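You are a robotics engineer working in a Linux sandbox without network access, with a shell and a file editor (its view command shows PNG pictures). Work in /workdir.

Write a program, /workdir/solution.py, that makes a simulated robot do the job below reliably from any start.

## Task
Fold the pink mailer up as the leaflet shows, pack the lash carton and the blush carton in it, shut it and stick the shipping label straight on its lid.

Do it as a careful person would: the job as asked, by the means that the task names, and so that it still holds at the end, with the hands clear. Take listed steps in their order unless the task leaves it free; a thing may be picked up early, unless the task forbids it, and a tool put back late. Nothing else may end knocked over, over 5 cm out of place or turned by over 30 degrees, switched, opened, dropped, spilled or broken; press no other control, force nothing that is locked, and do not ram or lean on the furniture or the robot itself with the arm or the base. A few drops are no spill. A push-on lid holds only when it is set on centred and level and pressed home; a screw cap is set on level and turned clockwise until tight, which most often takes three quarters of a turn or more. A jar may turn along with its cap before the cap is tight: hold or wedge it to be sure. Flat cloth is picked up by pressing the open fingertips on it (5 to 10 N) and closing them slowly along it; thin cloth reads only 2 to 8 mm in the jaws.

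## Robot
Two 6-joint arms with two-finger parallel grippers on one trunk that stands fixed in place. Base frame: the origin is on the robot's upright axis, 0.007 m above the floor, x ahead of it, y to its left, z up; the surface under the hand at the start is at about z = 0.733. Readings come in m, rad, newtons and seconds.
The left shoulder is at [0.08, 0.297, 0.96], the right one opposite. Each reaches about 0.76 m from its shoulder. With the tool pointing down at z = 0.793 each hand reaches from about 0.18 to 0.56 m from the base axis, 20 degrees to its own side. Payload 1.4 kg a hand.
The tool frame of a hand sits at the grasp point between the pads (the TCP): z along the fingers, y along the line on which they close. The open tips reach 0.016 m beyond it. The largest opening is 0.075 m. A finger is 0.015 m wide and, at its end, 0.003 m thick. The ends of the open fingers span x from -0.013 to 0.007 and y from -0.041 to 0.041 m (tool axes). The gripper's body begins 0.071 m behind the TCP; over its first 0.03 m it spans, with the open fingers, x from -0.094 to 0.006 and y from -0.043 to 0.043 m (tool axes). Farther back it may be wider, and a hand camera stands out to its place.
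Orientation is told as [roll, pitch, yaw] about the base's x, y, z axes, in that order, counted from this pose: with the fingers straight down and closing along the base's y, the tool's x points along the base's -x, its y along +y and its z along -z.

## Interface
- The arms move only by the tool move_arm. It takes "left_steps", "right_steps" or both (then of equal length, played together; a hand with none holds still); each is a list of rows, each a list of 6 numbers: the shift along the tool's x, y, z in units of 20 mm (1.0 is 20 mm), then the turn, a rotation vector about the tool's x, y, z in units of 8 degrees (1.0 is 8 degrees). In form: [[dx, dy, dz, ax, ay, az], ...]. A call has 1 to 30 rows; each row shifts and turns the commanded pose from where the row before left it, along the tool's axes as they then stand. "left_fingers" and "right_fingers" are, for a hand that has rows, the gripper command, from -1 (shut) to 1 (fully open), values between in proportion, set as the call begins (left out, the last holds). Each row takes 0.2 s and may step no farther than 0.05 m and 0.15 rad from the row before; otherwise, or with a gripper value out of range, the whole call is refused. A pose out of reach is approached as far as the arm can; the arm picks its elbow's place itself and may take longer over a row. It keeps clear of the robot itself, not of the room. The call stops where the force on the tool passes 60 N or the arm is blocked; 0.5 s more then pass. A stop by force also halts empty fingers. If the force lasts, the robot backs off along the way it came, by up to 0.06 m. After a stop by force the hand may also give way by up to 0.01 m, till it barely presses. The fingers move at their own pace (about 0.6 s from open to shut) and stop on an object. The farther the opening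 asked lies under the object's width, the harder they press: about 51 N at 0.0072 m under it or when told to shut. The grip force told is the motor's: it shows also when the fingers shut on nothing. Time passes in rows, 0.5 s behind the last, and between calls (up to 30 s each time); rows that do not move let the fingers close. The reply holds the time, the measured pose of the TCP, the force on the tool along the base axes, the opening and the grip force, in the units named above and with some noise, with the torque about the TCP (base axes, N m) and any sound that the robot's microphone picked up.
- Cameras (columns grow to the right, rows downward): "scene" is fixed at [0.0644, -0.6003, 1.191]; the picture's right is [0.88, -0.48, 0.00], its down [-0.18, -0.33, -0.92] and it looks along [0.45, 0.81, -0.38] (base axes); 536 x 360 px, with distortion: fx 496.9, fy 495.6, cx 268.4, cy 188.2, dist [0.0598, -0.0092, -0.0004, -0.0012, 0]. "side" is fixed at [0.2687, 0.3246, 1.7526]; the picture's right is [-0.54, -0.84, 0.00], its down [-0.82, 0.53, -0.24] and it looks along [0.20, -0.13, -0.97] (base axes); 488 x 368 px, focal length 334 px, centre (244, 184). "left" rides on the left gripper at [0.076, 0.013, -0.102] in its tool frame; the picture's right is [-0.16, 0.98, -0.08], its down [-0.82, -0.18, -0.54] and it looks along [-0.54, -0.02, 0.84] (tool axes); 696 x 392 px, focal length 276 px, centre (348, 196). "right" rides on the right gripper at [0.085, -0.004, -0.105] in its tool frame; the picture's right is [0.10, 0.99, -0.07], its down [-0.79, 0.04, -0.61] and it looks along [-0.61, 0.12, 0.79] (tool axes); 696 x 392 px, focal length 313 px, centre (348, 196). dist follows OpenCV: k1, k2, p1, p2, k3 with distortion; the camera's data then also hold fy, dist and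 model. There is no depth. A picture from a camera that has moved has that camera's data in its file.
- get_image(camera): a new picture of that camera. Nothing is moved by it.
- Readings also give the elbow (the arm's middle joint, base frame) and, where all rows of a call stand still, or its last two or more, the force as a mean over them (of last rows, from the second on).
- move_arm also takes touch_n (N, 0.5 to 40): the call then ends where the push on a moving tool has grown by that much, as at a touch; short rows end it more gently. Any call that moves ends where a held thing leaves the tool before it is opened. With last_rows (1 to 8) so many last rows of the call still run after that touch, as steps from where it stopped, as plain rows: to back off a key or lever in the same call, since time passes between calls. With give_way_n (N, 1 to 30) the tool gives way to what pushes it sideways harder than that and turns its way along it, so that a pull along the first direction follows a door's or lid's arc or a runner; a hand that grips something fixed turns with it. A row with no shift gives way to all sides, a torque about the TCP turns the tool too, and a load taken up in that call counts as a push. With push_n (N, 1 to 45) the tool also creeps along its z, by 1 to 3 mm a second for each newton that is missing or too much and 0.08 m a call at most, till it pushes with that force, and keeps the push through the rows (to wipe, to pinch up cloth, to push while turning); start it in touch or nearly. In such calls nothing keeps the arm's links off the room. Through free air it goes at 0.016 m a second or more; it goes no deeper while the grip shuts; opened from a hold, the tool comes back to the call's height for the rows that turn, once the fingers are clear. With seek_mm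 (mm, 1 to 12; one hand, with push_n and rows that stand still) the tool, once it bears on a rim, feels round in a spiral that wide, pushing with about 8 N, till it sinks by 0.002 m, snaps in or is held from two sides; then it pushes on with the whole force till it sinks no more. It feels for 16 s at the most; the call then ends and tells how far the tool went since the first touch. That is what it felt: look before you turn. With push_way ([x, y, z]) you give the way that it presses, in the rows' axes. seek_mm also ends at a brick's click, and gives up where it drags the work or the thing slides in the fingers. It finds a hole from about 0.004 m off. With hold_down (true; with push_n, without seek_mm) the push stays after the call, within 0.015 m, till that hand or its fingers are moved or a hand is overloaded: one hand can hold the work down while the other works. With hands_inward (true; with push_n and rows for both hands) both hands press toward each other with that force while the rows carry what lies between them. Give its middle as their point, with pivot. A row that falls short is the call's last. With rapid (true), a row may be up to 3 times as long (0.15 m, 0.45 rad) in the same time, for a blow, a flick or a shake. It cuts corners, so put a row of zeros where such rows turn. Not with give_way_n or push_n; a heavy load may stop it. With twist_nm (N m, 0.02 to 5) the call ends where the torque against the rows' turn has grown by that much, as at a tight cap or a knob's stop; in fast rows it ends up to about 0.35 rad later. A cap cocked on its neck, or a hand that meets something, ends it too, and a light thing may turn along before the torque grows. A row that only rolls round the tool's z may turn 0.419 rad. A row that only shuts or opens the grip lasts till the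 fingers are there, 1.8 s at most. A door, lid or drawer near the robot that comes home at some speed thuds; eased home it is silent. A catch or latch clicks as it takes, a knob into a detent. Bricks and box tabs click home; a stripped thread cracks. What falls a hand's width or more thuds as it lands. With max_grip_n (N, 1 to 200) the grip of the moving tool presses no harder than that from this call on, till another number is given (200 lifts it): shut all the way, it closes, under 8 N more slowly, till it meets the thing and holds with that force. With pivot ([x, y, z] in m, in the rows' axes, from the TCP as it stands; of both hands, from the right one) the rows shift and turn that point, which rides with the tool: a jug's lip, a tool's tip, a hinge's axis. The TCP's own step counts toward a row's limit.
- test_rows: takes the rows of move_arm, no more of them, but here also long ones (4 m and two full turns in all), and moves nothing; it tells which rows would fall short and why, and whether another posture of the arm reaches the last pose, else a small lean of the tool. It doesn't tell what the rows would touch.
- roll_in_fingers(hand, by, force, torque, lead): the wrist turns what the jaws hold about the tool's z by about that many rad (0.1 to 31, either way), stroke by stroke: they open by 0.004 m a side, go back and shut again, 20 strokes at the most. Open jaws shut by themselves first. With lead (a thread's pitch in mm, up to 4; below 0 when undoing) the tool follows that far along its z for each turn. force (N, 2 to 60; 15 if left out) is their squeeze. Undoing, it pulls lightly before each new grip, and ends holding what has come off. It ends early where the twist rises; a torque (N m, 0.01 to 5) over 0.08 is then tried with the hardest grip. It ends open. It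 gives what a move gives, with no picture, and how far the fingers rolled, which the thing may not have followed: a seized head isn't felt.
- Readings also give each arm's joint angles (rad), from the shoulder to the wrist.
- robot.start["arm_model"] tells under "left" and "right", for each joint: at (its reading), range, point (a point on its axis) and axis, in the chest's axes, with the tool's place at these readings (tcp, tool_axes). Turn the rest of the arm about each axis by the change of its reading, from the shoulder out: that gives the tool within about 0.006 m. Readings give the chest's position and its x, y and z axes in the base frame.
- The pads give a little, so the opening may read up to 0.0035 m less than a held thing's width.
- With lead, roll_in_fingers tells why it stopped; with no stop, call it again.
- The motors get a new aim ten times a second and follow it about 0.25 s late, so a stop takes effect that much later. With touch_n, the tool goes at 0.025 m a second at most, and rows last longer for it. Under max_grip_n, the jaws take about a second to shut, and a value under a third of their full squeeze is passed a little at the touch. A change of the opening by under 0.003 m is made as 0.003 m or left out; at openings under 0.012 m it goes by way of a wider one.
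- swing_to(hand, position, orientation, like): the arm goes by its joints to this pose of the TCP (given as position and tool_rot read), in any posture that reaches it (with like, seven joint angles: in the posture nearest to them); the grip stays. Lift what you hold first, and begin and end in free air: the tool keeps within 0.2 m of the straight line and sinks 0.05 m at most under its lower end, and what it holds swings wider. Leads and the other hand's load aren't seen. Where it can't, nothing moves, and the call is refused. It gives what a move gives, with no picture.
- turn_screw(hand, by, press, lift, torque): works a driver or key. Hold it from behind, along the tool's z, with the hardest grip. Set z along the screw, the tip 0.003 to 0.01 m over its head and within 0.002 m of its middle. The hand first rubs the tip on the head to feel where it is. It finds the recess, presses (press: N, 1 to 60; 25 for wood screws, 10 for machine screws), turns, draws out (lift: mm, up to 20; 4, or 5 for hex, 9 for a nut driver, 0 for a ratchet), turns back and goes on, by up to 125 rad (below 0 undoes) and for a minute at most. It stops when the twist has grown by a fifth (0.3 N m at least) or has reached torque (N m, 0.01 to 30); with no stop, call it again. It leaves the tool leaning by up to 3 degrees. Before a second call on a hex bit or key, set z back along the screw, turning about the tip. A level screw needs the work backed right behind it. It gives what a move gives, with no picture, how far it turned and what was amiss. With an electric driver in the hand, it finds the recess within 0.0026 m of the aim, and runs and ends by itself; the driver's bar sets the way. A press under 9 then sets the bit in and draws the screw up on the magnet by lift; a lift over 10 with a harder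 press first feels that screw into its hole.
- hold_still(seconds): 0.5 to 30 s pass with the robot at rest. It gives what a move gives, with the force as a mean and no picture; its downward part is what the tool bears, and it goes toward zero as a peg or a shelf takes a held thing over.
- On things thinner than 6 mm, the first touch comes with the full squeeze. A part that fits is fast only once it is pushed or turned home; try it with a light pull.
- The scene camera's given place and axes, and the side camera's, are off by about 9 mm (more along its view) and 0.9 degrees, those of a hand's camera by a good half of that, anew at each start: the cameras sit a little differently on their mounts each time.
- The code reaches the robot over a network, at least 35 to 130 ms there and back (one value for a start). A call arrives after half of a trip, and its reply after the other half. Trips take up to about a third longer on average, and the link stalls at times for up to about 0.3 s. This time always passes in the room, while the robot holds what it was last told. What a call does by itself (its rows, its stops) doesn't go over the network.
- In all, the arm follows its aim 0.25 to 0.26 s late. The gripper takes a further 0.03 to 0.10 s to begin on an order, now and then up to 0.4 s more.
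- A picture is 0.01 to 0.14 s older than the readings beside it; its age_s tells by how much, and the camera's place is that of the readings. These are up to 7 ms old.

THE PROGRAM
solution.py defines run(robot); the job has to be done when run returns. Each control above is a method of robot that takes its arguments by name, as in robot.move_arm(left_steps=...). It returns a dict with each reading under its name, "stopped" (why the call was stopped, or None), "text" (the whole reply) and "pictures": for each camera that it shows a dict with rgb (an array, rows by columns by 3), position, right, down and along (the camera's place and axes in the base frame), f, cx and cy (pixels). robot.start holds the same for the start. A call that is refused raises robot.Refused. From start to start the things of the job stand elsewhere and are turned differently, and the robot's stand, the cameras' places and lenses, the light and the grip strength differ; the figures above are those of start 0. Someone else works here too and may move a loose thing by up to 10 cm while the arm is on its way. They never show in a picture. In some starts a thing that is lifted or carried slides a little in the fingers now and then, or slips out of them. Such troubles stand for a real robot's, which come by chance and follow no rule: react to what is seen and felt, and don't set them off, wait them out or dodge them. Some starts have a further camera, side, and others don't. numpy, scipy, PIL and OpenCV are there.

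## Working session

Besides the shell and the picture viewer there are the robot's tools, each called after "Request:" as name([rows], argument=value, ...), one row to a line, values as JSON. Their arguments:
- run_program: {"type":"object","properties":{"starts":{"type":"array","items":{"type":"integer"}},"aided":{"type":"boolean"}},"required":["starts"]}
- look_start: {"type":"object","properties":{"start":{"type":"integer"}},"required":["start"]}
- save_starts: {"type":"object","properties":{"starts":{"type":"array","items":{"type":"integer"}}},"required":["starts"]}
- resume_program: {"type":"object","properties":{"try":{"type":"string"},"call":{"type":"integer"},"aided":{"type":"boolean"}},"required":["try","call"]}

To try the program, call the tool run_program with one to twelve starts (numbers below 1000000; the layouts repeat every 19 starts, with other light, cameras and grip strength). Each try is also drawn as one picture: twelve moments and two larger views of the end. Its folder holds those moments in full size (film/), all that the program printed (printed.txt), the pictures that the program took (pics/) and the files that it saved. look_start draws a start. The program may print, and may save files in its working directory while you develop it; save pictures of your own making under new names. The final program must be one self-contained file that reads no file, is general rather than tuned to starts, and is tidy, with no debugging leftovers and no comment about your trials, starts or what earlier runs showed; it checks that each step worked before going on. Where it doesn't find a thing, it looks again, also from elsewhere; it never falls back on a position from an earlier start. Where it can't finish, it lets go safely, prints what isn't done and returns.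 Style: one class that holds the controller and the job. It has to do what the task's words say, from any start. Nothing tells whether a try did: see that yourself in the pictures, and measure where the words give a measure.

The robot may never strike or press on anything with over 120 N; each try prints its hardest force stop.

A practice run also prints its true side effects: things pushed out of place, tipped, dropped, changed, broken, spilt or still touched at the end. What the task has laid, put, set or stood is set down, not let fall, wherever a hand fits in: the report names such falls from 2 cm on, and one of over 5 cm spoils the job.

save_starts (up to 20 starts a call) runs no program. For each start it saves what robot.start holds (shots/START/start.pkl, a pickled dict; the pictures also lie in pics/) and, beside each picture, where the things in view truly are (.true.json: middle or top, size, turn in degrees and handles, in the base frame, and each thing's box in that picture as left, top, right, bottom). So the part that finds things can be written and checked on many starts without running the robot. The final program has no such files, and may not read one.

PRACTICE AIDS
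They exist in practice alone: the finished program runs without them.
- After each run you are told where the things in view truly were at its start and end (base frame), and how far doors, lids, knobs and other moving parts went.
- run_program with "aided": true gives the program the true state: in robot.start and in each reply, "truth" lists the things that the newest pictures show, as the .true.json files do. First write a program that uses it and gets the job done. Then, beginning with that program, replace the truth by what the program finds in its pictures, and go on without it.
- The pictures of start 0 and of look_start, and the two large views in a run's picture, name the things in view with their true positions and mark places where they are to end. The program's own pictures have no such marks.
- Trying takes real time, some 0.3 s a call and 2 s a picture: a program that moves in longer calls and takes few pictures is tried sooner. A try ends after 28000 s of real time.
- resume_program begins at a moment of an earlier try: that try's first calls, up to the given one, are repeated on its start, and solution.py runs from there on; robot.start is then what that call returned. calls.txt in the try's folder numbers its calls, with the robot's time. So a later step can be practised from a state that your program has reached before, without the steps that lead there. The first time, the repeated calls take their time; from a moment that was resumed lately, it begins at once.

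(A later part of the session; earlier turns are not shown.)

```bash
cd /workdir && python3 - <<'E'
s=open('src/e_fold.py').read()
def cut(a,b,new=''):
    global s
    i=s.index(a); k=s.index(b,i); s=s[:i]+new+s[k:]
cut('    def right_back_wall','    def lift_side','''    def right_back_wall(self, hand):
        """Pulls the back wall upright by the ear that is folded in."""
        ear = carry(folded({"left back ear": self.angles[hand + " back ear"]})["left back ear"], (-128, 88, CARD / 2))

        def point(wall, back=0, *push):
            return self.near(hand, ear - back * along, along, (0, 0, 1), *push, on=self.panel("back", back=wall))

        along, wall = unit((0.1, -1, -0.6)), self.angles["back"]
        self.move(fingers={hand: 34}, speed=200, **{hand: [point(wall, back) for back in (60, 45, 0)]}); status(self, "astride", hand)
        self.grip(hand, 10)
        self.move(**{hand: [point(100, 0, (0, -0.7, -2))] * 3}); status(self, "pulled", hand)
        self.move(fingers={hand: 34}, **{hand: [point(96, back) for back in (0, 0, 60)]})

''')
s=s.replace('''        for _ in range(5):
            self.note(self.robot.hold_still(seconds=1.5));''','''        self.note(self.robot.hold_still(seconds=9));''')
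open('src/e_fold.py','w').write(s)
s=open('rep.py').read()
s=s.replace("            s.neg=np.maximum(","            if q[1]>139.5*D and s.relax[1]>.8 and s.peak[1]<160*D: s.peak[1]=165*D; s.neg=s.neg+np.array([-.7*('back ear' in k) for k in s.names])\n            s.neg=np.maximum(")
open('rep.py','w').write(s)
E
./m.sh front n=9 k=11 > /tmp/o.txt; ./f.sh < /tmp/o.txt | tail -n +14 | sed 's/ llw=[0-9]//; s/ l=-[12][0-9]//'
```

```text
[14 114.4] off l[-1 -2 0] w40.0 box[-6 2 0] -1 bw=89 fw=62 lbe=7 rbe=-27 | 
[21 122.9] grip l[-2 2 0] w2.4 box[1 2 1] -0 tilt1 bw=84 fw=61 lbe=8 rbe=-27 | 
[23 126.3] hold l[ 0 0 -2] w2.4 box[ 4 -1 -0] -1 bw=78 fw=90 lbe=8 rbe=-27 | 
[26 129.8] at r[-2 -4 -2] w0.0 bw=78 fw=90 lbe=8 rbe=-26 BENT{'r': 4} | FEED:9
[27 134.3] 90 r[-4 6 5] w0.0 box[ 0 -1 -0] -0 bw=85 fw=90 lbe=9 rbe=101 | R.fing>right_back_ear:1 
[28 136.0] 140 r[ 6 11 6] w0.0 box[ 0 -1 -0] -0 bw=70 fw=90 lbe=9 rbe=146 | 
[29 139.1] off r[-2 -1 1] w0.0 box[ 0 -1 -0] -0 bw=70 fw=90 lbe=9 rbe=83 | 
[33 144.5] at r[ 0 -1 0] w0.0 bw=70 fw=90 lbe=9 rbe=83 | 
[34 147.0] 90 r[ -3 -13 -3] w0.0 bw=70 fw=90 lbe=9 rbe=83 rfe=101 | 
[35 148.7] 140 r[12 -4 -6] w0.0 bw=70 fw=90 lbe=9 rbe=82 rfe=152 | R.fin>right_front_ear:3
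[36 150.6] off r[ 0 -2 -3] w0.0 bw=70 fw=90 lbe=9 rbe=82 rfe=85 | R.fin>right_front_ear:3
[40 154.4] astride r[-1 -4 -2] w34.0 bw=70 fw=90 lbe=9 rbe=82 rfe=85 | 
[42 157.6] pulled r[-4 -2 3] w5.5 box[ 0 -0 3] 0 tilt3 bw=95 fw=93 lbe=9 rfe=85 | 
[46 161.2] by r[ 0 -1 0] w66.0 bw=87 fw=90 rbe=83 rfe=84 | 
[47 163.1] lifted l[-4 -4 -7] w2.6 box[-2 -8 21] 1 tilt14 bw=83 fw=44 rbe=83 rfe=84 | 
[48 164.2] at r[ 5 0 -3] w66.1 box[-5 -8 18] 1 tilt16 bw=83 fw=43 rbe=83 rfe=84 | 
[50 167.8] pinch r[-10 -2 4] w2.4 l[-2 1 -2] w2.4 box[2 1 0] 0 bw=81 fw=90 rbe=82 rfe=84 riw=3 row=32 rwt=4 | 
[51 170.5] up r[ 4 -4 -9] w2.5 l[-1 0 -2] w2.4 box[ 3 -0 0] -0 bw=81 fw=90 rwt=4 | 
[53 173.7] off r[-3 0 -2] w30.0 l[-1 -1 -2] w2.4 box[ 4 -1 -0] -0 bw=81 fw=90 rbe=83 rfe=85 row=46 | 
[56 175.0] under r[0 0 0] w0.0 bw=81 fw=90 rbe=83 rfe=85 row=46 | 
[57 176.7] up r[-5 0 2] w0.0 bw=81 fw=90 riw=4 rwt=5 | R.fin>right_inner:0 
[58 177.8] open r[-7 0 0] w63.9 bw=81 fw=90 riw=9 rwt=11 | 
[59 178.7] 55 r[ 2 -1 -4] w63.9 bw=81 fw=90 riw=12 rwt=43 | 
[60 179.8] 105 r[ 4 -1 -3] w58.1 bw=81 fw=90 riw=33 rwt=75 | 
[61 180.7] 48 r[ 2 -3 -9] w48.0 bw=83 fw=90 riw=48 | 
[62 181.4] 38 r[ 1 -8 -8] w38.1 bw=83 fw=90 riw=62 | 
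[63 182.1] 29 r[ 1 -11 -4] w29.2 bw=83 fw=90 riw=71 | 
[64 183.2] soft r[ -1 -13 -6] w8.4 box[-1 1 1] 1 tilt1 bw=83 fw=91 riw=115 rwt=66 | 
 ! 65 184.7 ['heard: click, click']
[65 184.7] pressed 14 r[ 0 -12 -4] w8.9 box[-1 1 -0] 0 bw=83 fw=91 riw=97 rwt=84 | R.fin>front:6
[71 192.7] 6 r[ 0 -4 1] w0.0 bw=83 fw=91 | 
[72 193.8] 15 r[ 0 -4 1] w0.0 bw=83 fw=91 | 
[73 194.9] 25 r[ 0 -4 1] w0.0 bw=83 fw=91 | 
[74 198.2] off bw=83 fw=91 | 
[81 205.1] grip r[ 0 -1 -1] w2.5 box[-1 -1 0] -0 bw=83 fw=83 | 
[83 208.1] hold r[-2 -5 -1] w2.6 box[-3 -5 -0] 0 bw=83 fw=90 | 
[86 211.6] at l[-3 -2 -3] w0.0 bw=83 fw=91 | 
[87 215.9] 90 l[4 5 5] w0.0 bw=83 fw=91 lbe=101 | L.fing>left_back_ear:1
[88 217.6] 140 l[-4 5 2] w0.0 bw=83 fw=91 lbe=152 | 
[89 220.7] off l[-2 -1 -2] w0.0 bw=83 fw=91 | 
[93 226.1] at l[-3 0 -1] w0.0 bw=83 fw=91 | 
[94 228.4] 90 l[ 0 -8 -1] w0.0 bw=83 fw=91 lfe=95 | 
[95 230.1] 140 l[-11 -2 -3] w0.0 bw=83 fw=91 lfe=151 | L.fin>left_front_ear:4
[96 232.2] off l[ 0 -2 -3] w0.0 bw=83 fw=91 lfe=85 | L.fin>left_front_ear:4
[100 236.0] astride l[-3 -4 -1] w34.0 bw=83 fw=91 lfe=85 | 
[102 238.8] pulled l[0 2 2] w4.9 bw=91 fw=91 lfe=85 | 
[106 242.4] by l[-3 0 -1] w66.0 bw=91 fw=91 lfe=84 | 
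[107 243.5] lifted r[ 3 -3 -6] w2.7 box[ 3 -4 28] -0 tilt8 bw=91 fw=83 lfe=84 | 
[108 244.6] at l[-4 0 -3] w66.0 box[ 3 -5 29] -0 tilt8 bw=91 fw=83 lfe=84 | 
[110 247.4] pinch l[5 1 2] w2.5 r[-1 -2 -2] w2.5 box[-2 -2 0] -0 bw=91 fw=91 lfe=84 liw=5 low=28 lwt=6 | 
[111 250.1] up l[-6 -1 -6] w2.5 r[-3 -3 -2] w2.6 box[-5 -3 0] 0 bw=91 fw=90 lwt=4 | 
[113 253.3] off l[-1 1 -2] w30.0 r[-3 -3 -2] w2.5 box[-4 -3 0] 0 bw=91 fw=91 lfe=85 low=46 | 
[116 254.6] under l[-4 1 -1] w0.0 bw=91 fw=91 lfe=85 low=46 | 
[117 256.3] up l[0 0 1] w0.0 bw=90 fw=91 liw=3 lwt=4 | L.fin>left_inner:0 
[118 257.4] open l[ 3 -1 0] w63.9 bw=90 fw=91 liw=7 lwt=8 | 
[119 258.3] 55 l[-5 -1 -3] w63.9 bw=90 fw=91 liw=12 lwt=40 | 
[120 259.4] 105 l[-7 -2 -2] w58.1 bw=90 fw=91 liw=12 | 
[121 260.3] 48 l[-5 -3 -4] w48.0 bw=90 fw=91 liw=29 lwt=103 | 
[122 261.0] 38 l[ 0 -8 -5] w38.1 bw=90 fw=91 liw=45 lwt=102 | 
[123 261.7] 29 l[ 0 -11 0] w29.5 bw=90 fw=91 liw=54 lwt=103 | 
[124 262.8] soft l[ 2 -13 -3] w13.3 box[1 0 0] -0 bw=90 fw=91 liw=107 lwt=67 | 
[125 264.3] pressed 14 l[ 1 -12 -4] w12.3 box[ 1 0 -0] -0 bw=90 fw=91 liw=106 lwt=71 | L.slider>left_top:15
[126 265.6] pressed 22 l[ 1 -13 -5] w12.1 box[ 1 0 -0] -0 bw=90 fw=91 liw=106 lwt=71 | L.slider>left_top:21 L.fin>front:1
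[127 266.9] pressed 30 l[ 1 -14 -5] w12.2 box[ 1 0 -0] -0 bw=90 fw=91 liw=106 lwt=71 | left_GUARD:99 L.fin>front:10 L.slider>left_top:27 
[133 275.3] 6 l[-5 -3 2] w0.0 bw=90 fw=91 liw=101 lwt=73 | 
[134 276.4] 15 l[-5 -3 2] w0.0 bw=90 fw=91 liw=99 lwt=74 | 
[135 277.5] 25 l[-6 -3 2] w0.0 bw=90 fw=91 liw=97 lwt=75 | 
[136 280.8] off bw=90 fw=91 lwt=79 | 
took 26 s
```

```bash
cd /workdir && for r in 068_start9 070_start9 071_start9 072_start9 074_start9; do echo "## $r"; grep -E "\] (105|29|soft|pressed|off|6|15|25) |click" runs/$r/out.txt | grep -E "iw=|click" | sed -E 's/ F\[[^]]*\]//g; s/ [lr](be|fe|lw)=-?[0-9]+//g; s/box\[[^]]*\] -?[0-9]+//' | tr -s ' ' | cut -c1-130 | head -12; done
```

```text
## 068_start9
[85 145.9] 105 r[ 80 -14 66] w58.2 fw=80 l=4 riw=28 row=89 rwt=75
[90 151.1] soft r[ 80 -16 16] w9.2 tilt3 bw=87 fw=82 l=4 riw=110 row=90 rwt=70
[92 153.7] off r[ 95 -17 94] w39.8 fw=82 l=4 riw=62 row=52 rwt=40
[97 161.6] 6 r[ 55 -30 40] w7.7 bw=92 fw=83 riw=60 row=24 rwt=38
[98 162.8] 15 r[ 54 -20 41] w7.7 bw=92 fw=93 riw=60 rwt=38
[99 164.0] 25 r[ 53 -25 36] w7.7 bw=92 fw=93 riw=60 rwt=38
[100 165.8] off r[ 52 -54 39] w7.7 bw=92 fw=74 riw=60 row=14 rwt=38
[111 189.1] off l[-128 31 46] w0.0 riw=55 row=12 rwt=34
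[116 200.8] off l[-127 -32 40] w0.0 fw=69 riw=55 row=12 rwt=34
[125 213.7] 105 l[-97 -21 49] w58.2 fw=69 riw=53 row=12 rwt=32
[130 220.0] soft l[-96 -13 20] w0.0 fw=69 riw=53 row=12 rwt=32
[132 222.6] off l[-97 -15 97] w40.0 fw=69 riw=53 row=12 rwt=32
## 070_start9
## 071_start9
[95 166.2] 105 r[ 85 -13 57] w58.2 fw=83 riw=30 row=90 rwt=83
## 072_start9
[95 166.2] 105 r[ 84 -15 58] w58.2 fw=83 riw=29 row=90 rwt=83
[102 175.6] soft r[90 -5 12] w9.2 bw=88 fw=86 riw=110 row=90 rwt=70
 ! 103 177.3 ['heard: click, click']
[116 203.3] off l[-129 30 41] w0.0 riw=100 row=90 rwt=80
[121 214.9] off l[-128 -33 23] w0.0 fw=89 riw=100 row=90 rwt=80
[132 228.9] 105 l[-92 -13 50] w58.5 liw=20 low=90 lwt=99 riw=100 row=90 rwt=80
[138 236.3] soft l[-95 -6 13] w8.8 tilt1 fw=89 liw=108 low=90 lwt=72 riw=100 row=90 rwt=80
[144 243.6] off l[-97 -26 98] w39.8 liw=101 low=90 lwt=78 riw=100 row=90 rwt=80
[145 245.8] off r[ 93 -26 93] w40.2 liw=100 low=90 lwt=79 riw=99 row=90 rwt=80
## 074_start9
 ! 149 253.6 ['heard: click, click']
[149 253.6] 6 l[-89 -9 70] w0.0 bw=89 fw=89 liw=95 low=90 lwt=84 rwt=80
[150 254.8] 15 l[-88 -8 71] w0.0 bw=89 fw=89 liw=93 low=90 lwt=86 rwt=80
[151 256.1] 25 l[-88 -11 66] w0.0 bw=89 fw=89 liw=93 low=90 lwt=87 rwt=80
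[152 259.5] off fw=89 liw=93 low=90 lwt=87 riw=99 row=90 rwt=80
[154 264.1] 6 r[ 87 -10 70] w0.0 bw=89 fw=89 low=90 lwt=87 riw=98 row=90 rwt=81
[155 265.3] 15 r[84 -9 70] w0.0 bw=89 fw=89 low=90 lwt=87 riw=94 row=90 rwt=85
[156 266.5] 25 r[ 85 -12 65] w0.0 bw=89 fw=89 low=90 lwt=87 riw=91 row=90 rwt=88
[157 269.9] off fw=89 liw=93 low=90 lwt=87 riw=91 row=90 rwt=88
[167 291.6] off r[180 -49 117] w0.0 bw=89 fw=89 liw=93 low=90 lwt=87 riw=91 row=90 rwt=88
[180 318.9] off l[-181 -49 118] w0.0 bw=89 fw=90 low=90 lwt=87 riw=92 row=90 rwt=88
[191 338.3] off l[-73 -49 193] w36.1 liw=92 low=90 lwt=87 l=11 riw=91 row=90 rwt=89 tf=43
```

```bash
cd /workdir && wc -l src/*.py dev/*.py rep.py && cat src/a_head.py src/b_core.py
```

```text
   383 src/a_head.py
   151 src/b_core.py
   139 src/c_calib.py
   183 src/c_see.py
    97 src/d_plan.py
   266 src/e_fold.py
    69 src/f_lid.py
    93 src/f_pack.py
    45 src/g_label.py
    58 dev/base0.py
    12 dev/chain.py
   104 dev/devlib.py
    15 dev/e1.py
    54 dev/e10.py
    64 dev/e10_v4.py
    30 dev/e11.py
    19 dev/e12.py
     6 dev/e13.py
    12 dev/e14.py
    21 dev/e15.py
     9 dev/e16.py
    24 dev/e17.py
    20 dev/e18.py
    21 dev/e19.py
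    20 dev/e2.py
     4 dev/e20.py
    10 dev/e21.py
    16 dev/e22.py
    37 dev/e3.py
    29 dev/e4.py
    27 dev/e5.py
    17 dev/e6.py
    23 dev/e7.py
    27 dev/e8.py
    19 dev/e9.py
   201 dev/e_fold_old.py
   208 dev/e_fold_v2.py
   227 dev/e_fold_v3.py
   281 dev/e_fold_v4.py
    29 dev/kin.py
     1 dev/none.py
    57 dev/vis0.py
     9 dev/x.py
   177 rep.py
  3314 total
"""Folds a roll-end mailer with two arms, packs two cartons in it, shuts it and labels it.

Lengths are in mm, forces in N and angles in rad unless a name or comment says degrees.
A pose is a 4x4 matrix. The mailer's frame lies on the table under the middle of its floor,
with x toward a side wall, y toward the lid and z up.
"""
import re

import cv2
import numpy as np
from scipy import ndimage
from scipy.optimize import least_squares
from scipy.spatial.transform import Rotation

DEG = np.pi / 180
SIDE = {"left": 1, "right": -1}
OTHER = {"left": "right", "right": "left"}

# The arm: each joint's axis, the link behind it, its range, its motor's stiffness in N mm / rad,
# and how far it gives, unseen by the motor, for each rad that the motor gives.
AXES = (2, 1, 1, 1, 0, 2)
LINKS = np.array([[20, 0, 0], [0, 0, 264], [245, 0, 60], [0, 0, -74], [0, 0, 0], [-44, 0, -166.3]])
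LOW = np.array([-2.58, -1.536, -1.536, -3.107, -1.536, -2.059])
HIGH = np.array([2.58, 2.059, 1.483, -0.035, 1.536, 2.059])
STIFFNESS = np.array([80, 80, 80, 10, 10, 10]) * 1e3
GIVE = np.array([0.24, 0.11, 0.04, 0.12, 0.08, 0.1])
DOWN = np.diag([-1.0, 1.0, -1.0])
TIP = np.array([0.0, 0.0, 16.0])
BASE = np.eye(4)
SLACK = np.zeros((2, 3))

# The arm's shape as rows of balls: the frame that carries a row, its first and last ball (x, y, z, radius), its count.
SHAPE = [(frame, np.linspace(first, last, count)) for frame, first, last, count in (
    (6, (0, 0, 10, 6), (-8, 0, -50, 16), 5), (6, (-12, 0, -4, 6), (-79, 0, -55, 10), 5),
    (6, (-85, -35, -67, 11), (-85, 35, -67, 11), 4), (6, (-5, -35, -67, 11), (-5, 35, -67, 11), 4),
    (6, (-45, -33, -67, 13), (-45, 33, -67, 13), 3), (6, (-44, 0, -100, 30), (-44, 0, -166, 33), 4),
    (6, (92, 0, -115, 20), (92, 0, -115, 20), 1), (6, (65, 0, -112, 8), (0, 0, -108, 8), 4),
    (3, (20, 0, -74, 34), (64, 0, -74, 36), 3), (3, (0, -20, 0, 33), (0, 20, 0, 33), 2),
    (2, (0, 0, 40, 45), (205, 0, 60, 35), 6))]

# Poses of the left hand for calibrating on the blank: x, y, height over the table, roll, pitch, yaw.
SURVEY = ((280, 170, 200, 0, 6, -20), (330, 200, 130, -30, 0, -10), (400, 230, 140, 0, -20, -80),
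          (470, 230, 130, 15, 15, -105), (370, 230, 160, -5, 5, -65), (400, 150, 140, -20, -25, 10),
          (300, 160, 130, -10, 18, 25))

# Poses for looking round the table, given in the same way.
ROUNDS = ((400, 380, 200, 0, -25, 0), (270, 400, 195, 0, 8, 20), (420, 200, 200, 0, -30, -20),
          (370, 440, 190, 0, -20, 50), (300, 200, 195, 0, 0, -20))

# The label, how high it lies on its feeder, and the cartons' usual sizes.
LABEL = np.array([(30, -42.5, 0), (30, 42.5, 0), (-30, 42.5, 0), (-30, -42.5, 0)])
FEEDER_HEIGHT = 75
CARTONS = {"lash": np.array([96, 45]), "blush": np.array([52, 52])}
CARTON_HEIGHT = 17.5

# The mailer's die cut.
CARD = 2.7
LID_TOP = 64.2
HALF_OUTLINE = np.array([
    (12, -119.5), (95, -119.5), (95, -117.5), (123, -115.5), (147, -101.5), (147, -62.5), (144, -58),
    (161.3, -58), (161.3, -53.6), (168, -53.6), (229, -51.3), (229, -40), (231.5, -38), (231.5, -20),
    (229, -18), (229, 18), (231.5, 20), (231.5, 38), (229, 40), (229, 51.3), (168, 53.6), (161.3, 53.6),
    (161.3, 58), (144, 58), (147, 62.5), (147, 101.5), (123, 115.5), (95, 117.5), (91, 119.4), (87.2, 122),
    (98, 124.5), (110, 131.5), (121, 142.5), (131, 155), (140.3, 170), (140.3, 205), (87.2, 222.5),
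    (87.2, 229.2), (82, 229.2), (82, 266), (80.5, 273.7), (76.1, 280.1), (69.7, 284.5), (62, 286)])
OUTLINE = np.r_[HALF_OUTLINE, HALF_OUTLINE[::-1] * [-1, 1], [(-9, -113), (-4, -109), (4, -109), (9, -113)]]
OUTLINE = np.c_[OUTLINE, np.full(len(OUTLINE), CARD)]
HUB = np.array([0, 45, 0])

# Where the right hand passes lower than the feeder's top while it folds its side.
RIGHT_SWEEP = ((300, -125, 0), (335, -34, 0), (320, 56, 0), (275, 175, 0))

# Nooks of the outline that face each other: a fingertip's seat in the one and in the other (x, y, way out in degrees).
NOOKS = [((-114, 124, 166), (114, 124, 14))]
for far_nook in ((154, 65, 45), (114, 124, 14), (89, 230, 37)):
    NOOKS += [((-154, -65, -135), far_nook), ((154, -65, -45), (-far_nook[0], far_nook[1], 180 - far_nook[2]))]

# Its panels: the one it hangs on, the way from there, how far out its crease lies, and its corners on the blank.
PANELS = {
    "floor": (None, (0, 0), 0, [(-98.2, -56.5), (98.2, -56.5), (98.2, 56.5), (-98.2, 56.5)]),
    "front": ("floor", (0, -1), 56.5, [(95, -56.5), (-95, -56.5), (-95, -119.4), (95, -119.4)]),
    "back": ("floor", (0, 1), 56.5, [(-95, 56.5), (95, 56.5), (95, 119.4), (-95, 119.4)]),
    "lid": ("back", (0, 1), 119.4, [(-87.2, 119.4), (87.2, 119.4), (87.2, 229.2), (-87.2, 229.2)]),
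    "tuck": ("lid", (0, 1), 229.2, [(-82, 229.2), (82, 229.2), (82, 270), (76, 281), (66, 286),
                                    (-66, 286), (-76, 281), (-82, 270)]),
    **{f"{side} {name}": (parent.format(side), (-sign, 0), crease, [(-sign * x, y) for x, y in corners])
       for side, sign in SIDE.items() for name, parent, crease, corners in (
           ("front ear", "front", 95, [(95, -59.5), (95, -117.5), (123, -115.5), (147, -101.5), (147, -62.5)]),
           ("back ear", "back", 95, [(95, 59.5), (95, 117.5), (123, 115.5), (147, 101.5), (147, 62.5)]),
           ("outer", "floor", 98.2, [(98.2, -58), (98.2, 58), (161.3, 58), (161.3, -58)]),
           ("top", "{} outer", 161.3, [(161.3, -53.6), (161.3, 53.6), (168, 53.6), (168, -53.6)]),
           ("inner", "{} top", 168, [(168, -53.6), (168, 53.6), (229, 51.3), (229, -51.3)]),
           ("wing", "lid", 87.2, [(87.2, 222.5), (87.2, 122), (98, 124.5), (110, 131.5), (121, 142.5),
                                  (131, 155), (140.3, 170), (140.3, 205)]))}}


def turn(axis, angle):
    """Rotation matrix about the x, y or z axis (0, 1, 2)."""
    c, s = np.cos(angle), np.sin(angle)
    i, j = (axis + 1) % 3, (axis + 2) % 3
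    rot = np.eye(3)
    rot[i, i], rot[i, j], rot[j, i], rot[j, j] = c, -s, s, c
    return rot


def from_rotvec(vec):
    return cv2.Rodrigues(np.array(vec, float))[0]


def to_rotvec(rot):
    return Rotation.from_matrix(rot).as_rotvec()


def pose(place=(0, 0, 0), rot=None):
    out = np.eye(4)
    out[:3, 3] = place
    if rot is not None:
        out[:3, :3] = rot
    return out


def nudge(six):
    """The small pose given by a shift and a rotation vector."""
    return pose(six[:3], from_rotvec(six[3:]))


def level_pose(x, y, z, yaw):
    return pose((x, y, z), turn(2, yaw))


def yaw_of(frame):
    return np.arctan2(frame[1, 0], frame[0, 0])


def invert(frame):
    return pose(-frame[:3, :3].T @ frame[:3, 3], frame[:3, :3].T)


def carry(frame, points):
    return np.asarray(points, float) @ frame[:3, :3].T + frame[:3, 3]


def between(a, b, share):
    spin = to_rotvec(a[:3, :3].T @ b[:3, :3])
    return pose(a[:3, 3] + share * (b[:3, 3] - a[:3, 3]), a[:3, :3] @ from_rotvec(share * spin))


def unit(vec):
    vec = np.asarray(vec, float)
    return vec / (np.linalg.norm(vec, axis=-1, keepdims=True) + 1e-12)


def wrap(angle, period=2 * np.pi):
    return (angle + period / 2) % period - period / 2


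def hand_rot(roll, pitch, yaw):
    """A hand's orientation from angles in degrees, counted from fingers down and closing along y."""
    return turn(2, yaw * DEG) @ turn(1, pitch * DEG) @ turn(0, roll * DEG) @ DOWN


def slant(lean, heading):
    """The direction that leans from straight down toward a heading, both in degrees."""
    return turn(2, heading * DEG) @ [np.sin(lean * DEG), 0, -np.cos(lean * DEG)]


def aimed(along, camera):
    """A hand's orientation from the way its fingers point and the side on which its camera stands."""
    along = unit(along)
    closing = unit(np.cross(along, camera))
    return np.array([np.cross(closing, along), closing, along]).T


def spot(frame, place, rot, push=(0, 0, 0), at=None):
    """A point of a path, given in a frame: the fingertips' pose, and their force and torque for a push at a point."""
    torque = np.zeros(3) if at is None else np.cross(np.subtract(at, place), push)
    return frame @ pose(place, rot), np.array([push, torque]) @ frame[:3, :3].T


def folded(angles):
    """For each panel, the pose that takes it from the flat blank to where the creases' angles (degrees) put it."""
    frames = {"floor": BASE}
    for name, (parent, way, crease, _) in PANELS.items():
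        if parent:
            rot = from_rotvec(np.array([way[1], -way[0], 0]) * angles.get(name, 0) * DEG)
            hinge = np.array([way[0] * crease, way[1] * crease, CARD / 2])
            frames[name] = frames[parent] @ pose(hinge - rot @ hinge, rot)
    return frames


def arm_frames(hand, joints):
    """The frames at the six joints, each turned by its joint, and then the tool's."""
    place, rot, frames = np.array([60.0, 300 * SIDE[hand], 960]), np.eye(3), []
    for axis, angle, link in zip(AXES, joints, LINKS):
        rot = rot @ turn(axis, angle)
        frames.append(pose(place, rot))
        place = place + rot @ link
    return frames + [pose(place, rot @ DOWN)]


def arm_joints(hand, tool):
    """The joint angles for a tool pose, and how far they are from their limits (below 0: out of reach)."""
    rot = tool[:3, :3] @ DOWN
    wrist = tool[:3, 3] - rot @ LINKS[5] - [60, 300 * SIDE[hand], 960]
    yaw = np.arctan2(wrist[1], wrist[0])
    rest = turn(2, -yaw) @ rot
    pitch = np.arctan2(rest[0, 2], rest[2, 2])
    out, up = np.hypot(wrist[0], wrist[1]) - 20 + 74 * np.sin(pitch), wrist[2] + 74 * np.cos(pitch)
    span, upper, fore = np.hypot(out, up), 264, np.hypot(245, 60)
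    shoulder = np.arctan2(out, up) - np.arccos(np.clip((upper**2 + span**2 - fore**2) / (2 * upper * span), -1, 1))
    elbow = np.arccos(np.clip((span**2 - upper**2 - fore**2) / (2 * upper * fore), -1, 1)) - np.arctan2(245, 60)
    joints = np.array([yaw, shoulder, elbow, pitch - shoulder - elbow,
                       -np.arcsin(np.clip(rest[1, 2], -1, 1)), np.arctan2(rest[1, 0], rest[1, 1])])
    return joints, min((joints - LOW).min(), (HIGH - joints).min(), (upper + fore - span) / 100)


def within_reach(hand, tip, joints):
    """The fingertip pose nearest to tip that the arm can take from these joint angles; it gives up orientation first."""
    if arm_joints(hand, tip @ pose(-TIP))[1] >= 0.07:
        return tip

    def misfit(x):
        gap = invert(tip) @ arm_frames(hand, x)[6] @ pose(TIP)
        return np.r_[gap[:3, 3], 30 * to_rotvec(gap[:3, :3])]

    low, high = np.r_[LOW[:2] + 0.07, -1.0, LOW[3:] + 0.07], HIGH - 0.07
    fit = least_squares(misfit, np.clip(joints, low + 0.01, high - 0.01), bounds=(low, high), max_nfev=20, ftol=1e-3)
    return arm_frames(hand, fit.x)[6] @ pose(TIP)


def arm_balls(frames):
    """Balls (x, y, z, radius) that fill the hand and the forearm."""
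    return np.concatenate([np.c_[carry(frames[index], row[:, :3]), row[:, 3]] for index, row in SHAPE])


def ball_gap(some, others):
    return (np.linalg.norm(some[:, None, :3] - others[:, :3], axis=2) - some[:, None, 3] - others[:, 3]).min()


def block_gap(balls, frame, half):
    """How far the nearest of the balls is from a block, given by its middle's frame and half its size."""
    beyond = np.abs(carry(invert(frame), balls[:, :3])) - half
    return (np.linalg.norm(np.maximum(beyond, 0), axis=1) + np.minimum(beyond.max(1), 0) - balls[:, 3]).min()


def body_gap(frames):
    """How far the hand is from where the robot's own guard stops it in front of the shoulders."""
    guard = np.c_[carry(frames[6], [(-32, 0, -67), (82, 0, -120), (-44, 0, -185)]), [93, 45, 45]]
    upper_arm = np.c_[np.linspace(frames[0][:3, 3] - [0, 0, 60], frames[2][:3, 3], 8), np.full(8, 30)]
    return min(block_gap(guard, pose((0, 0, 829)), (138, 440, 21)), ball_gap(guard[:2], upper_arm))


def joint_torques(frames, point, force, torque=None):
    """The torque about each joint of a force and a torque that act at a point of the hand."""
    places = np.array([f[:3, 3] for f in frames[:6]])
    axes = np.array([f[:3, axis] for f, axis in zip(frames, AXES)])
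    return np.cross(axes, point - places) @ force + (0 if torque is None else axes @ torque)


def true_tool(hand, joints, errors):
    """The tool's pose, given the joints' zero errors (6), the give of elbow and wrist (3) and a shift (3)."""
    frames = arm_frames(hand, joints)
    sag = joint_torques(frames, carry(frames[6], (-44, 0, -105)), np.array([0, 0, -0.011]))
    tool = arm_frames(hand, joints + errors[:6] + np.r_[0, 0, errors[6:9] * (sag[2:5] - [2.5, 0, 0]), 0])[6]
    tool[:3, 3] += errors[9:12]
    return tool


def camera_pose(picture):
    u, _, v = np.linalg.svd(np.array([picture["right"], picture["down"], picture["along"]]).T)
    return pose(1000 * np.asarray(picture["position"]), u @ v)


def project(view, points, eye=None):
    """Pixels (column, row) and depths of points in a view."""
    local = carry(invert(view["eye"] if eye is None else eye), points)
    depth = np.maximum(local[..., 2], 1)
    u, v = local[..., 0] / depth, local[..., 1] / depth
    if view.get("dist") is not None:
        k1, k2, p1, p2, k3 = view["dist"]
        r = np.minimum(u * u + v * v, 1)
        gain = 1 + r * (k1 + r * (k2 + r * k3))
        u, v = u * gain + 2 * p1 * u * v + p2 * (r + 2 * u * u), v * gain + p1 * (r + 2 * v * v) + 2 * p2 * u * v
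    pixels = np.stack([view["f"] * u + view["cx"] - 0.5, view.get("fy", view["f"]) * v + view["cy"] - 0.5], -1)
    return pixels, local[..., 2]


def in_view(view, pixels, depth, border=3):
    rows, cols = view["rgb"].shape[:2]
    return (depth > 15) & (pixels >= border).all(-1) & (pixels < [cols - 1 - border, rows - 1 - border]).all(-1)


def sample(image, pixels):
    """Interpolated values of an image at a 2-d array of pixels."""
    pixels = np.clip(pixels, -1e4, 1e4).astype(np.float32)
    return cv2.remap(image, pixels[..., 0], pixels[..., 1], cv2.INTER_LINEAR, borderMode=cv2.BORDER_REPLICATE)


def along_edges(corners, step, shortest=8):
    """Points spread along a closed polygon's longer edges, and the edges' directions there."""
    points, ways = [], []
    for a, b in zip(corners, np.roll(corners, -1, 0)):
        length = np.linalg.norm(b - a)
        if length >= shortest:
            count = max(1, int(length / step))
            points += [a + (b - a) * (i + 0.5) / count for i in range(count)]
            ways += [(b - a) / length] * count
    return np.array(points), np.array(ways)


def on_plane(view, pixels, height):
    """Where the rays through pixels of an undistorted view meet a level plane (x, y)."""
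    rays = np.c_[(pixels + 0.5 - [view["cx"], view["cy"]]) / view["f"], np.ones(len(pixels))] @ view["eye"][:3, :3].T
    return view["eye"][:2, 3] + rays[:, :2] * (height - view["eye"][2, 3]) / np.minimum(rays[:, 2:], -0.05)


def match_shape(image, inner, outer=None):
    """Finds a polygon in a top view that is high inside it and low around it: x, y, yaw and the mean contrast."""
    best = (-np.inf,)
    for yaw in np.arange(0, 360, 4) * DEG:
        inside, around = (cv2.fillPoly(np.zeros((141, 141), np.float32), [np.int32(
            (np.array(corners)[:, :2] @ turn(2, yaw)[:2, :2].T / 5 + 70)[:, ::-1] * 16)], 1, shift=4)
            for corners in (inner, inner if outer is None else outer))
        around = cv2.dilate(around, np.ones((9, 9), np.uint8))
        score = cv2.filter2D(np.float32(image), -1, inside - 0.5 * around * (1 - inside), borderType=cv2.BORDER_CONSTANT)
        best = max(best, (score.max() / inside.sum(), *np.unravel_index(score.argmax(), score.shape), yaw))
    contrast, row, col, yaw = best
    return 5 * row, 5 * col - 800, yaw, contrast


def log_colour(rgb):
    return np.log(cv2.GaussianBlur(rgb.astype(np.float32), (0, 0), 0.7) + 12)


def log_pink(rgb):
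    """How pink each pixel is; neither brightness nor a colour cast changes the differences."""
    return log_colour(rgb) @ np.float32([1, -2, 1])


def strongest_step(image, usable, pixels, normals, reach):
    """Where the image falls most steeply along each normal: offsets in pixels and heights of the steps."""
    offsets = np.arange(-reach - 3, reach + 3.01, 0.5)
    lines = pixels[:, None] + offsets[None, :, None] * normals[:, None]
    values, good = sample(image, lines), sample(usable.astype(np.float32), lines) > 0.5
    fall = 0.65 * (values[:, 4:-8] - values[:, 8:-4] + values[:, 5:-7] - values[:, 7:-5])
    index = np.arange(len(fall))
    best = (fall * (good[:, 12:] & good[:, :-12])).argmax(1).clip(1, fall.shape[1] - 2)
    before, peak, after = (fall[index, best + i] for i in (-1, 0, 1))
    fine = ((before - after) / (before + after - 2 * peak - 1e-9) / 4).clip(-0.5, 0.5)
    return offsets[6:-6][best] + fine, peak * (good[index, best] & good[index, best + 12])


def follow_edges(views, place, choose, size, reaches):
    """Fits a model to where the views' images fall off across its edges.

    place gives the edges' points for size numbers, each in units of its own doubt; choose gives for them and a view
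    the outward normals and which points show. reaches tell, round by round, how far to search, in mm.
    Returns the numbers, and for each point in how many views it fitted and in how many it should have.
    """
    numbers = np.zeros(size)
    for reach in reaches:
        points, matches = place(numbers), []
        for view in views:
            pixels, depth = project(view, points)
            normals, shown = choose(view, numbers)
            shown = shown & in_view(view, pixels, depth)
            span = int(np.clip(reach * view["f"] / np.median(depth[shown] if shown.any() else 500), 2, 40))
            offset, height = strongest_step(view["image"], view["usable"], pixels, normals, span)
            found = shown & (height > 0.3)
            shown &= sample(np.float32(view["usable"]), pixels[None])[0] > 0.5
            matches.append((view, found, shown, (pixels + offset[:, None] * normals)[found], normals[found] / max(0.7, span / 5)))

        def misfits(x):
            moved = place(x)
            return [((project(view, moved[found])[0] - targets) * across).sum(1) for view, found, _, targets, across in matches]

        numbers = least_squares(lambda x: np.concatenate(misfits(x) + [x / 2] * 8), numbers, loss="cauchy", max_nfev=8).x
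    fitted = np.zeros(len(points))
    for (_, found, *_), misfit in zip(matches, misfits(numbers)):
        fitted[found] += np.abs(misfit) < 3
    return numbers, fitted, sum(shown | found for _, found, shown, *_ in matches)


class MailerJob:
    """The controller of both arms and the job that they do."""

    def __init__(self, robot):
        self.robot = robot
        self.reading = robot.start
        self.aim = {hand: self.read_tool(hand) for hand in SIDE}
        self.errors = {hand: np.zeros(12) for hand in SIDE}
        self.trim = {hand: np.zeros(6) for hand in SIDE}
        self.goal = {hand: (self.aim[hand] @ pose(TIP), SLACK) for hand in SIDE}
        self.load = {hand: SLACK for hand in SIDE}
        pictures = robot.start["pictures"]
        self.mount = {hand: invert(self.aim[hand]) @ camera_pose(pictures[hand]) for hand in SIDE}
        self.fixed_eye = {name: camera_pose(pictures[name]) for name in pictures if name not in SIDE}
        self.table = 740.0
        self.middle = 0.0
        self.box = self.label = self.corner = None
        self.cartons, self.places = {}, {}
        self.angles = dict.fromkeys(PANELS, 0.0)
        self.heard = []
        self.colours, self.unhidden = {}, {}

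    # ---------------------------------------------------------------- readings

    def read_tool(self, hand):
        rot = Rotation.from_euler("xyz", self.reading[hand + "_tool_rot"]).as_matrix() @ DOWN
        return pose(1000 * np.asarray(self.reading[hand + "_position"]), rot)

    def read_joints(self, hand):
        return arm_joints(hand, self.read_tool(hand))[0]

    def tool(self, hand):
        joints = self.read_joints(hand)
        if self.goal[hand][1].any():
            joints -= GIVE * (arm_joints(hand, self.aim[hand])[0] - self.trim[hand] - joints)
        return true_tool(hand, joints, self.errors[hand])

    def tip(self, hand):
        """The pose of the point midway between the fingertips."""
        return self.tool(hand) @ pose(TIP)

    def opening(self, hand):
        return 1000 * self.reading[hand + "_gripper_width"]

    def force(self, hand):
        return np.asarray(self.reading[hand + "_wrist_force"], float)

    def look(self, camera):
        view = dict(self.robot.get_image(camera=camera)["pictures"][camera], name=camera)
        if camera in SIDE:
            view.update(joints=self.read_joints(camera), eye=self.tool(camera) @ self.mount[camera])
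        else:
            view.update(eye=self.fixed_eye[camera])
        return view

    # ---------------------------------------------------------------- motion

    def motor_joints(self, hand, tip):
        """The joint readings at which the fingertips truly have this pose."""
        wanted = tip @ pose(-TIP)
        target = arm_joints(hand, wanted)[0]
        joints = target
        for _ in range(2):
            joints = joints + target - arm_joints(hand, true_tool(hand, joints, self.errors[hand]))[0]
        return joints

    def command(self, hand, tip, push):
        """The tool pose to ask for, so that the soft arm has its fingertips at tip while they push with push."""
        possible = within_reach(hand, tip, self.read_joints(hand))
        gap = invert(tip) @ possible
        if np.linalg.norm(gap[:3, 3]) > 10 or np.linalg.norm(to_rotvec(gap[:3, :3])) > 0.5:
            raise RuntimeError(f"the {hand} hand can't reach {tip[:3, 3].round()}")
        bent(self, hand, gap)
        joints = self.motor_joints(hand, possible)
        joints += self.trim[hand] + joint_torques(arm_frames(hand, joints), tip[:3, 3], *push) * (1 + GIVE) / STIFFNESS
        return arm_frames(hand, np.clip(joints, LOW + 0.04, HIGH - 0.04))[6]

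    def braced(self, hand, tip, push):
        """The path point at which a hand that holds the mailer down meets the other hand's sideways push."""
        here, force = self.goal[hand][0], -0.8 * push[0] * [1, 1, 0]
        twist = np.cross((tip - here)[:3, 3], force) * [0, 0, O('tw', 1) * (self.opening(hand) > 1)]
        return here, self.load[hand] + [force, twist]

    def move(self, fingers=None, speed=150, squeeze=None, **paths):
        """Takes the hands together through lists of (fingertip pose, push), at most at speed in mm/s.

        A hand that has no list and holds the mailer down pushes back against the other.
        """
        self.load.update({hand: path[-1][1] for hand, path in paths.items()})
        for hand in set(SIDE) - set(paths):
            if self.load[hand][0, 2] < -12 and self.goal[hand][0][2, 3] < self.table + 60:
                paths[hand] = [self.braced(hand, *point) for point in paths[OTHER[hand]]]
        stops = {hand: [] for hand in paths}
        for index in range(max(map(len, paths.values()))):
            goals = {hand: path[min(index, len(path) - 1)] for hand, path in paths.items()}
            count = 1
            for hand, (tip, push) in goals.items():
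                step = invert(self.goal[hand][0]) @ tip
                count = max(count, np.linalg.norm(step[:3, 3]) / (0.2 * speed),
                            np.linalg.norm(to_rotvec(step[:3, :3])) / 0.125,
                            np.linalg.norm(push[0] - self.goal[hand][1][0]) / 6)
            count = int(np.ceil(count))
            for hand, (tip, push) in goals.items():
                start, load = self.goal[hand]
                stops[hand] += [self.command(hand, between(start, tip, i / count), load + (push - load) * i / count)
                                for i in range(1, count + 1)]
                self.goal[hand] = (tip, push)
        options = {hand + "_fingers": width / 37.5 - 1 for hand, width in (fingers or {}).items()}
        self.send(stops, options if squeeze is None else dict(options, max_grip_n=squeeze))

    def send(self, stops, options):
        """Turns commanded tool poses into rows and plays them; a call that ends as the jaws' load gives way goes on."""
        rows, served = {hand: [] for hand in stops}, []
        for index, aims in enumerate(zip(*stops.values())):
            steps = [invert(self.aim[hand]) @ aim for hand, aim in zip(stops, aims)]
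            count = int(max(max(np.linalg.norm(s[:3, 3]) / 48, np.linalg.norm(to_rotvec(s[:3, :3])) / 0.147)
                            for s in steps)) + 1
            served += [index] * count
            for hand, aim, step in zip(stops, aims, steps):
                spin = to_rotvec(step[:3, :3]) / count
                rows[hand] += [np.r_[from_rotvec(-i * spin) @ step[:3, 3] / count / 20, spin / (8 * DEG)].tolist()
                               for i in range(count)]
                self.aim[hand] = aim
        for first in range(0, len(served), 30):
            self.note(self.robot.move_arm(**{h + "_steps": r[first:first + 30] for h, r in rows.items()}, **options))
            why = self.reading["stopped"] or ("out of reach" if "out of reach" in self.reading["text"] else None)
            if why:
                self.aim.update({hand: self.read_tool(hand) for hand in stops})
                slip = re.search(r"row (\d+).*left the tool", why)
                if slip:
                    index = served[first + int(slip[1]) - 1]
                    return self.send({hand: aims[index:] for hand, aims in stops.items()}, options)
                for hand in stops:
                    self.goal[hand], self.trim[hand], self.load[hand] = (self.tip(hand), SLACK), np.zeros(6), SLACK
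                raise RuntimeError(f"a move fell short ({why})")

    def note(self, reply):
        self.reading = reply
        self.heard += [line for line in reply["text"].splitlines() if "click" in line or "thud" in line]

    def settle(self, *hands, within=1.0):
        """In free air, corrects the commands for what friction and weight keep the hands from their goals."""
        for _ in range(3):
            off = [h for h in hands if np.linalg.norm(self.tip(h)[:3, 3] - self.goal[h][0][:3, 3]) > within]
            if not off:
                break
            for hand in off:
                miss = self.motor_joints(hand, self.goal[hand][0]) - self.read_joints(hand)
                self.trim[hand] = np.clip(self.trim[hand] + 0.8 * miss, -0.04, 0.04)
            self.move(**{hand: [self.goal[hand]] for hand in off})
```

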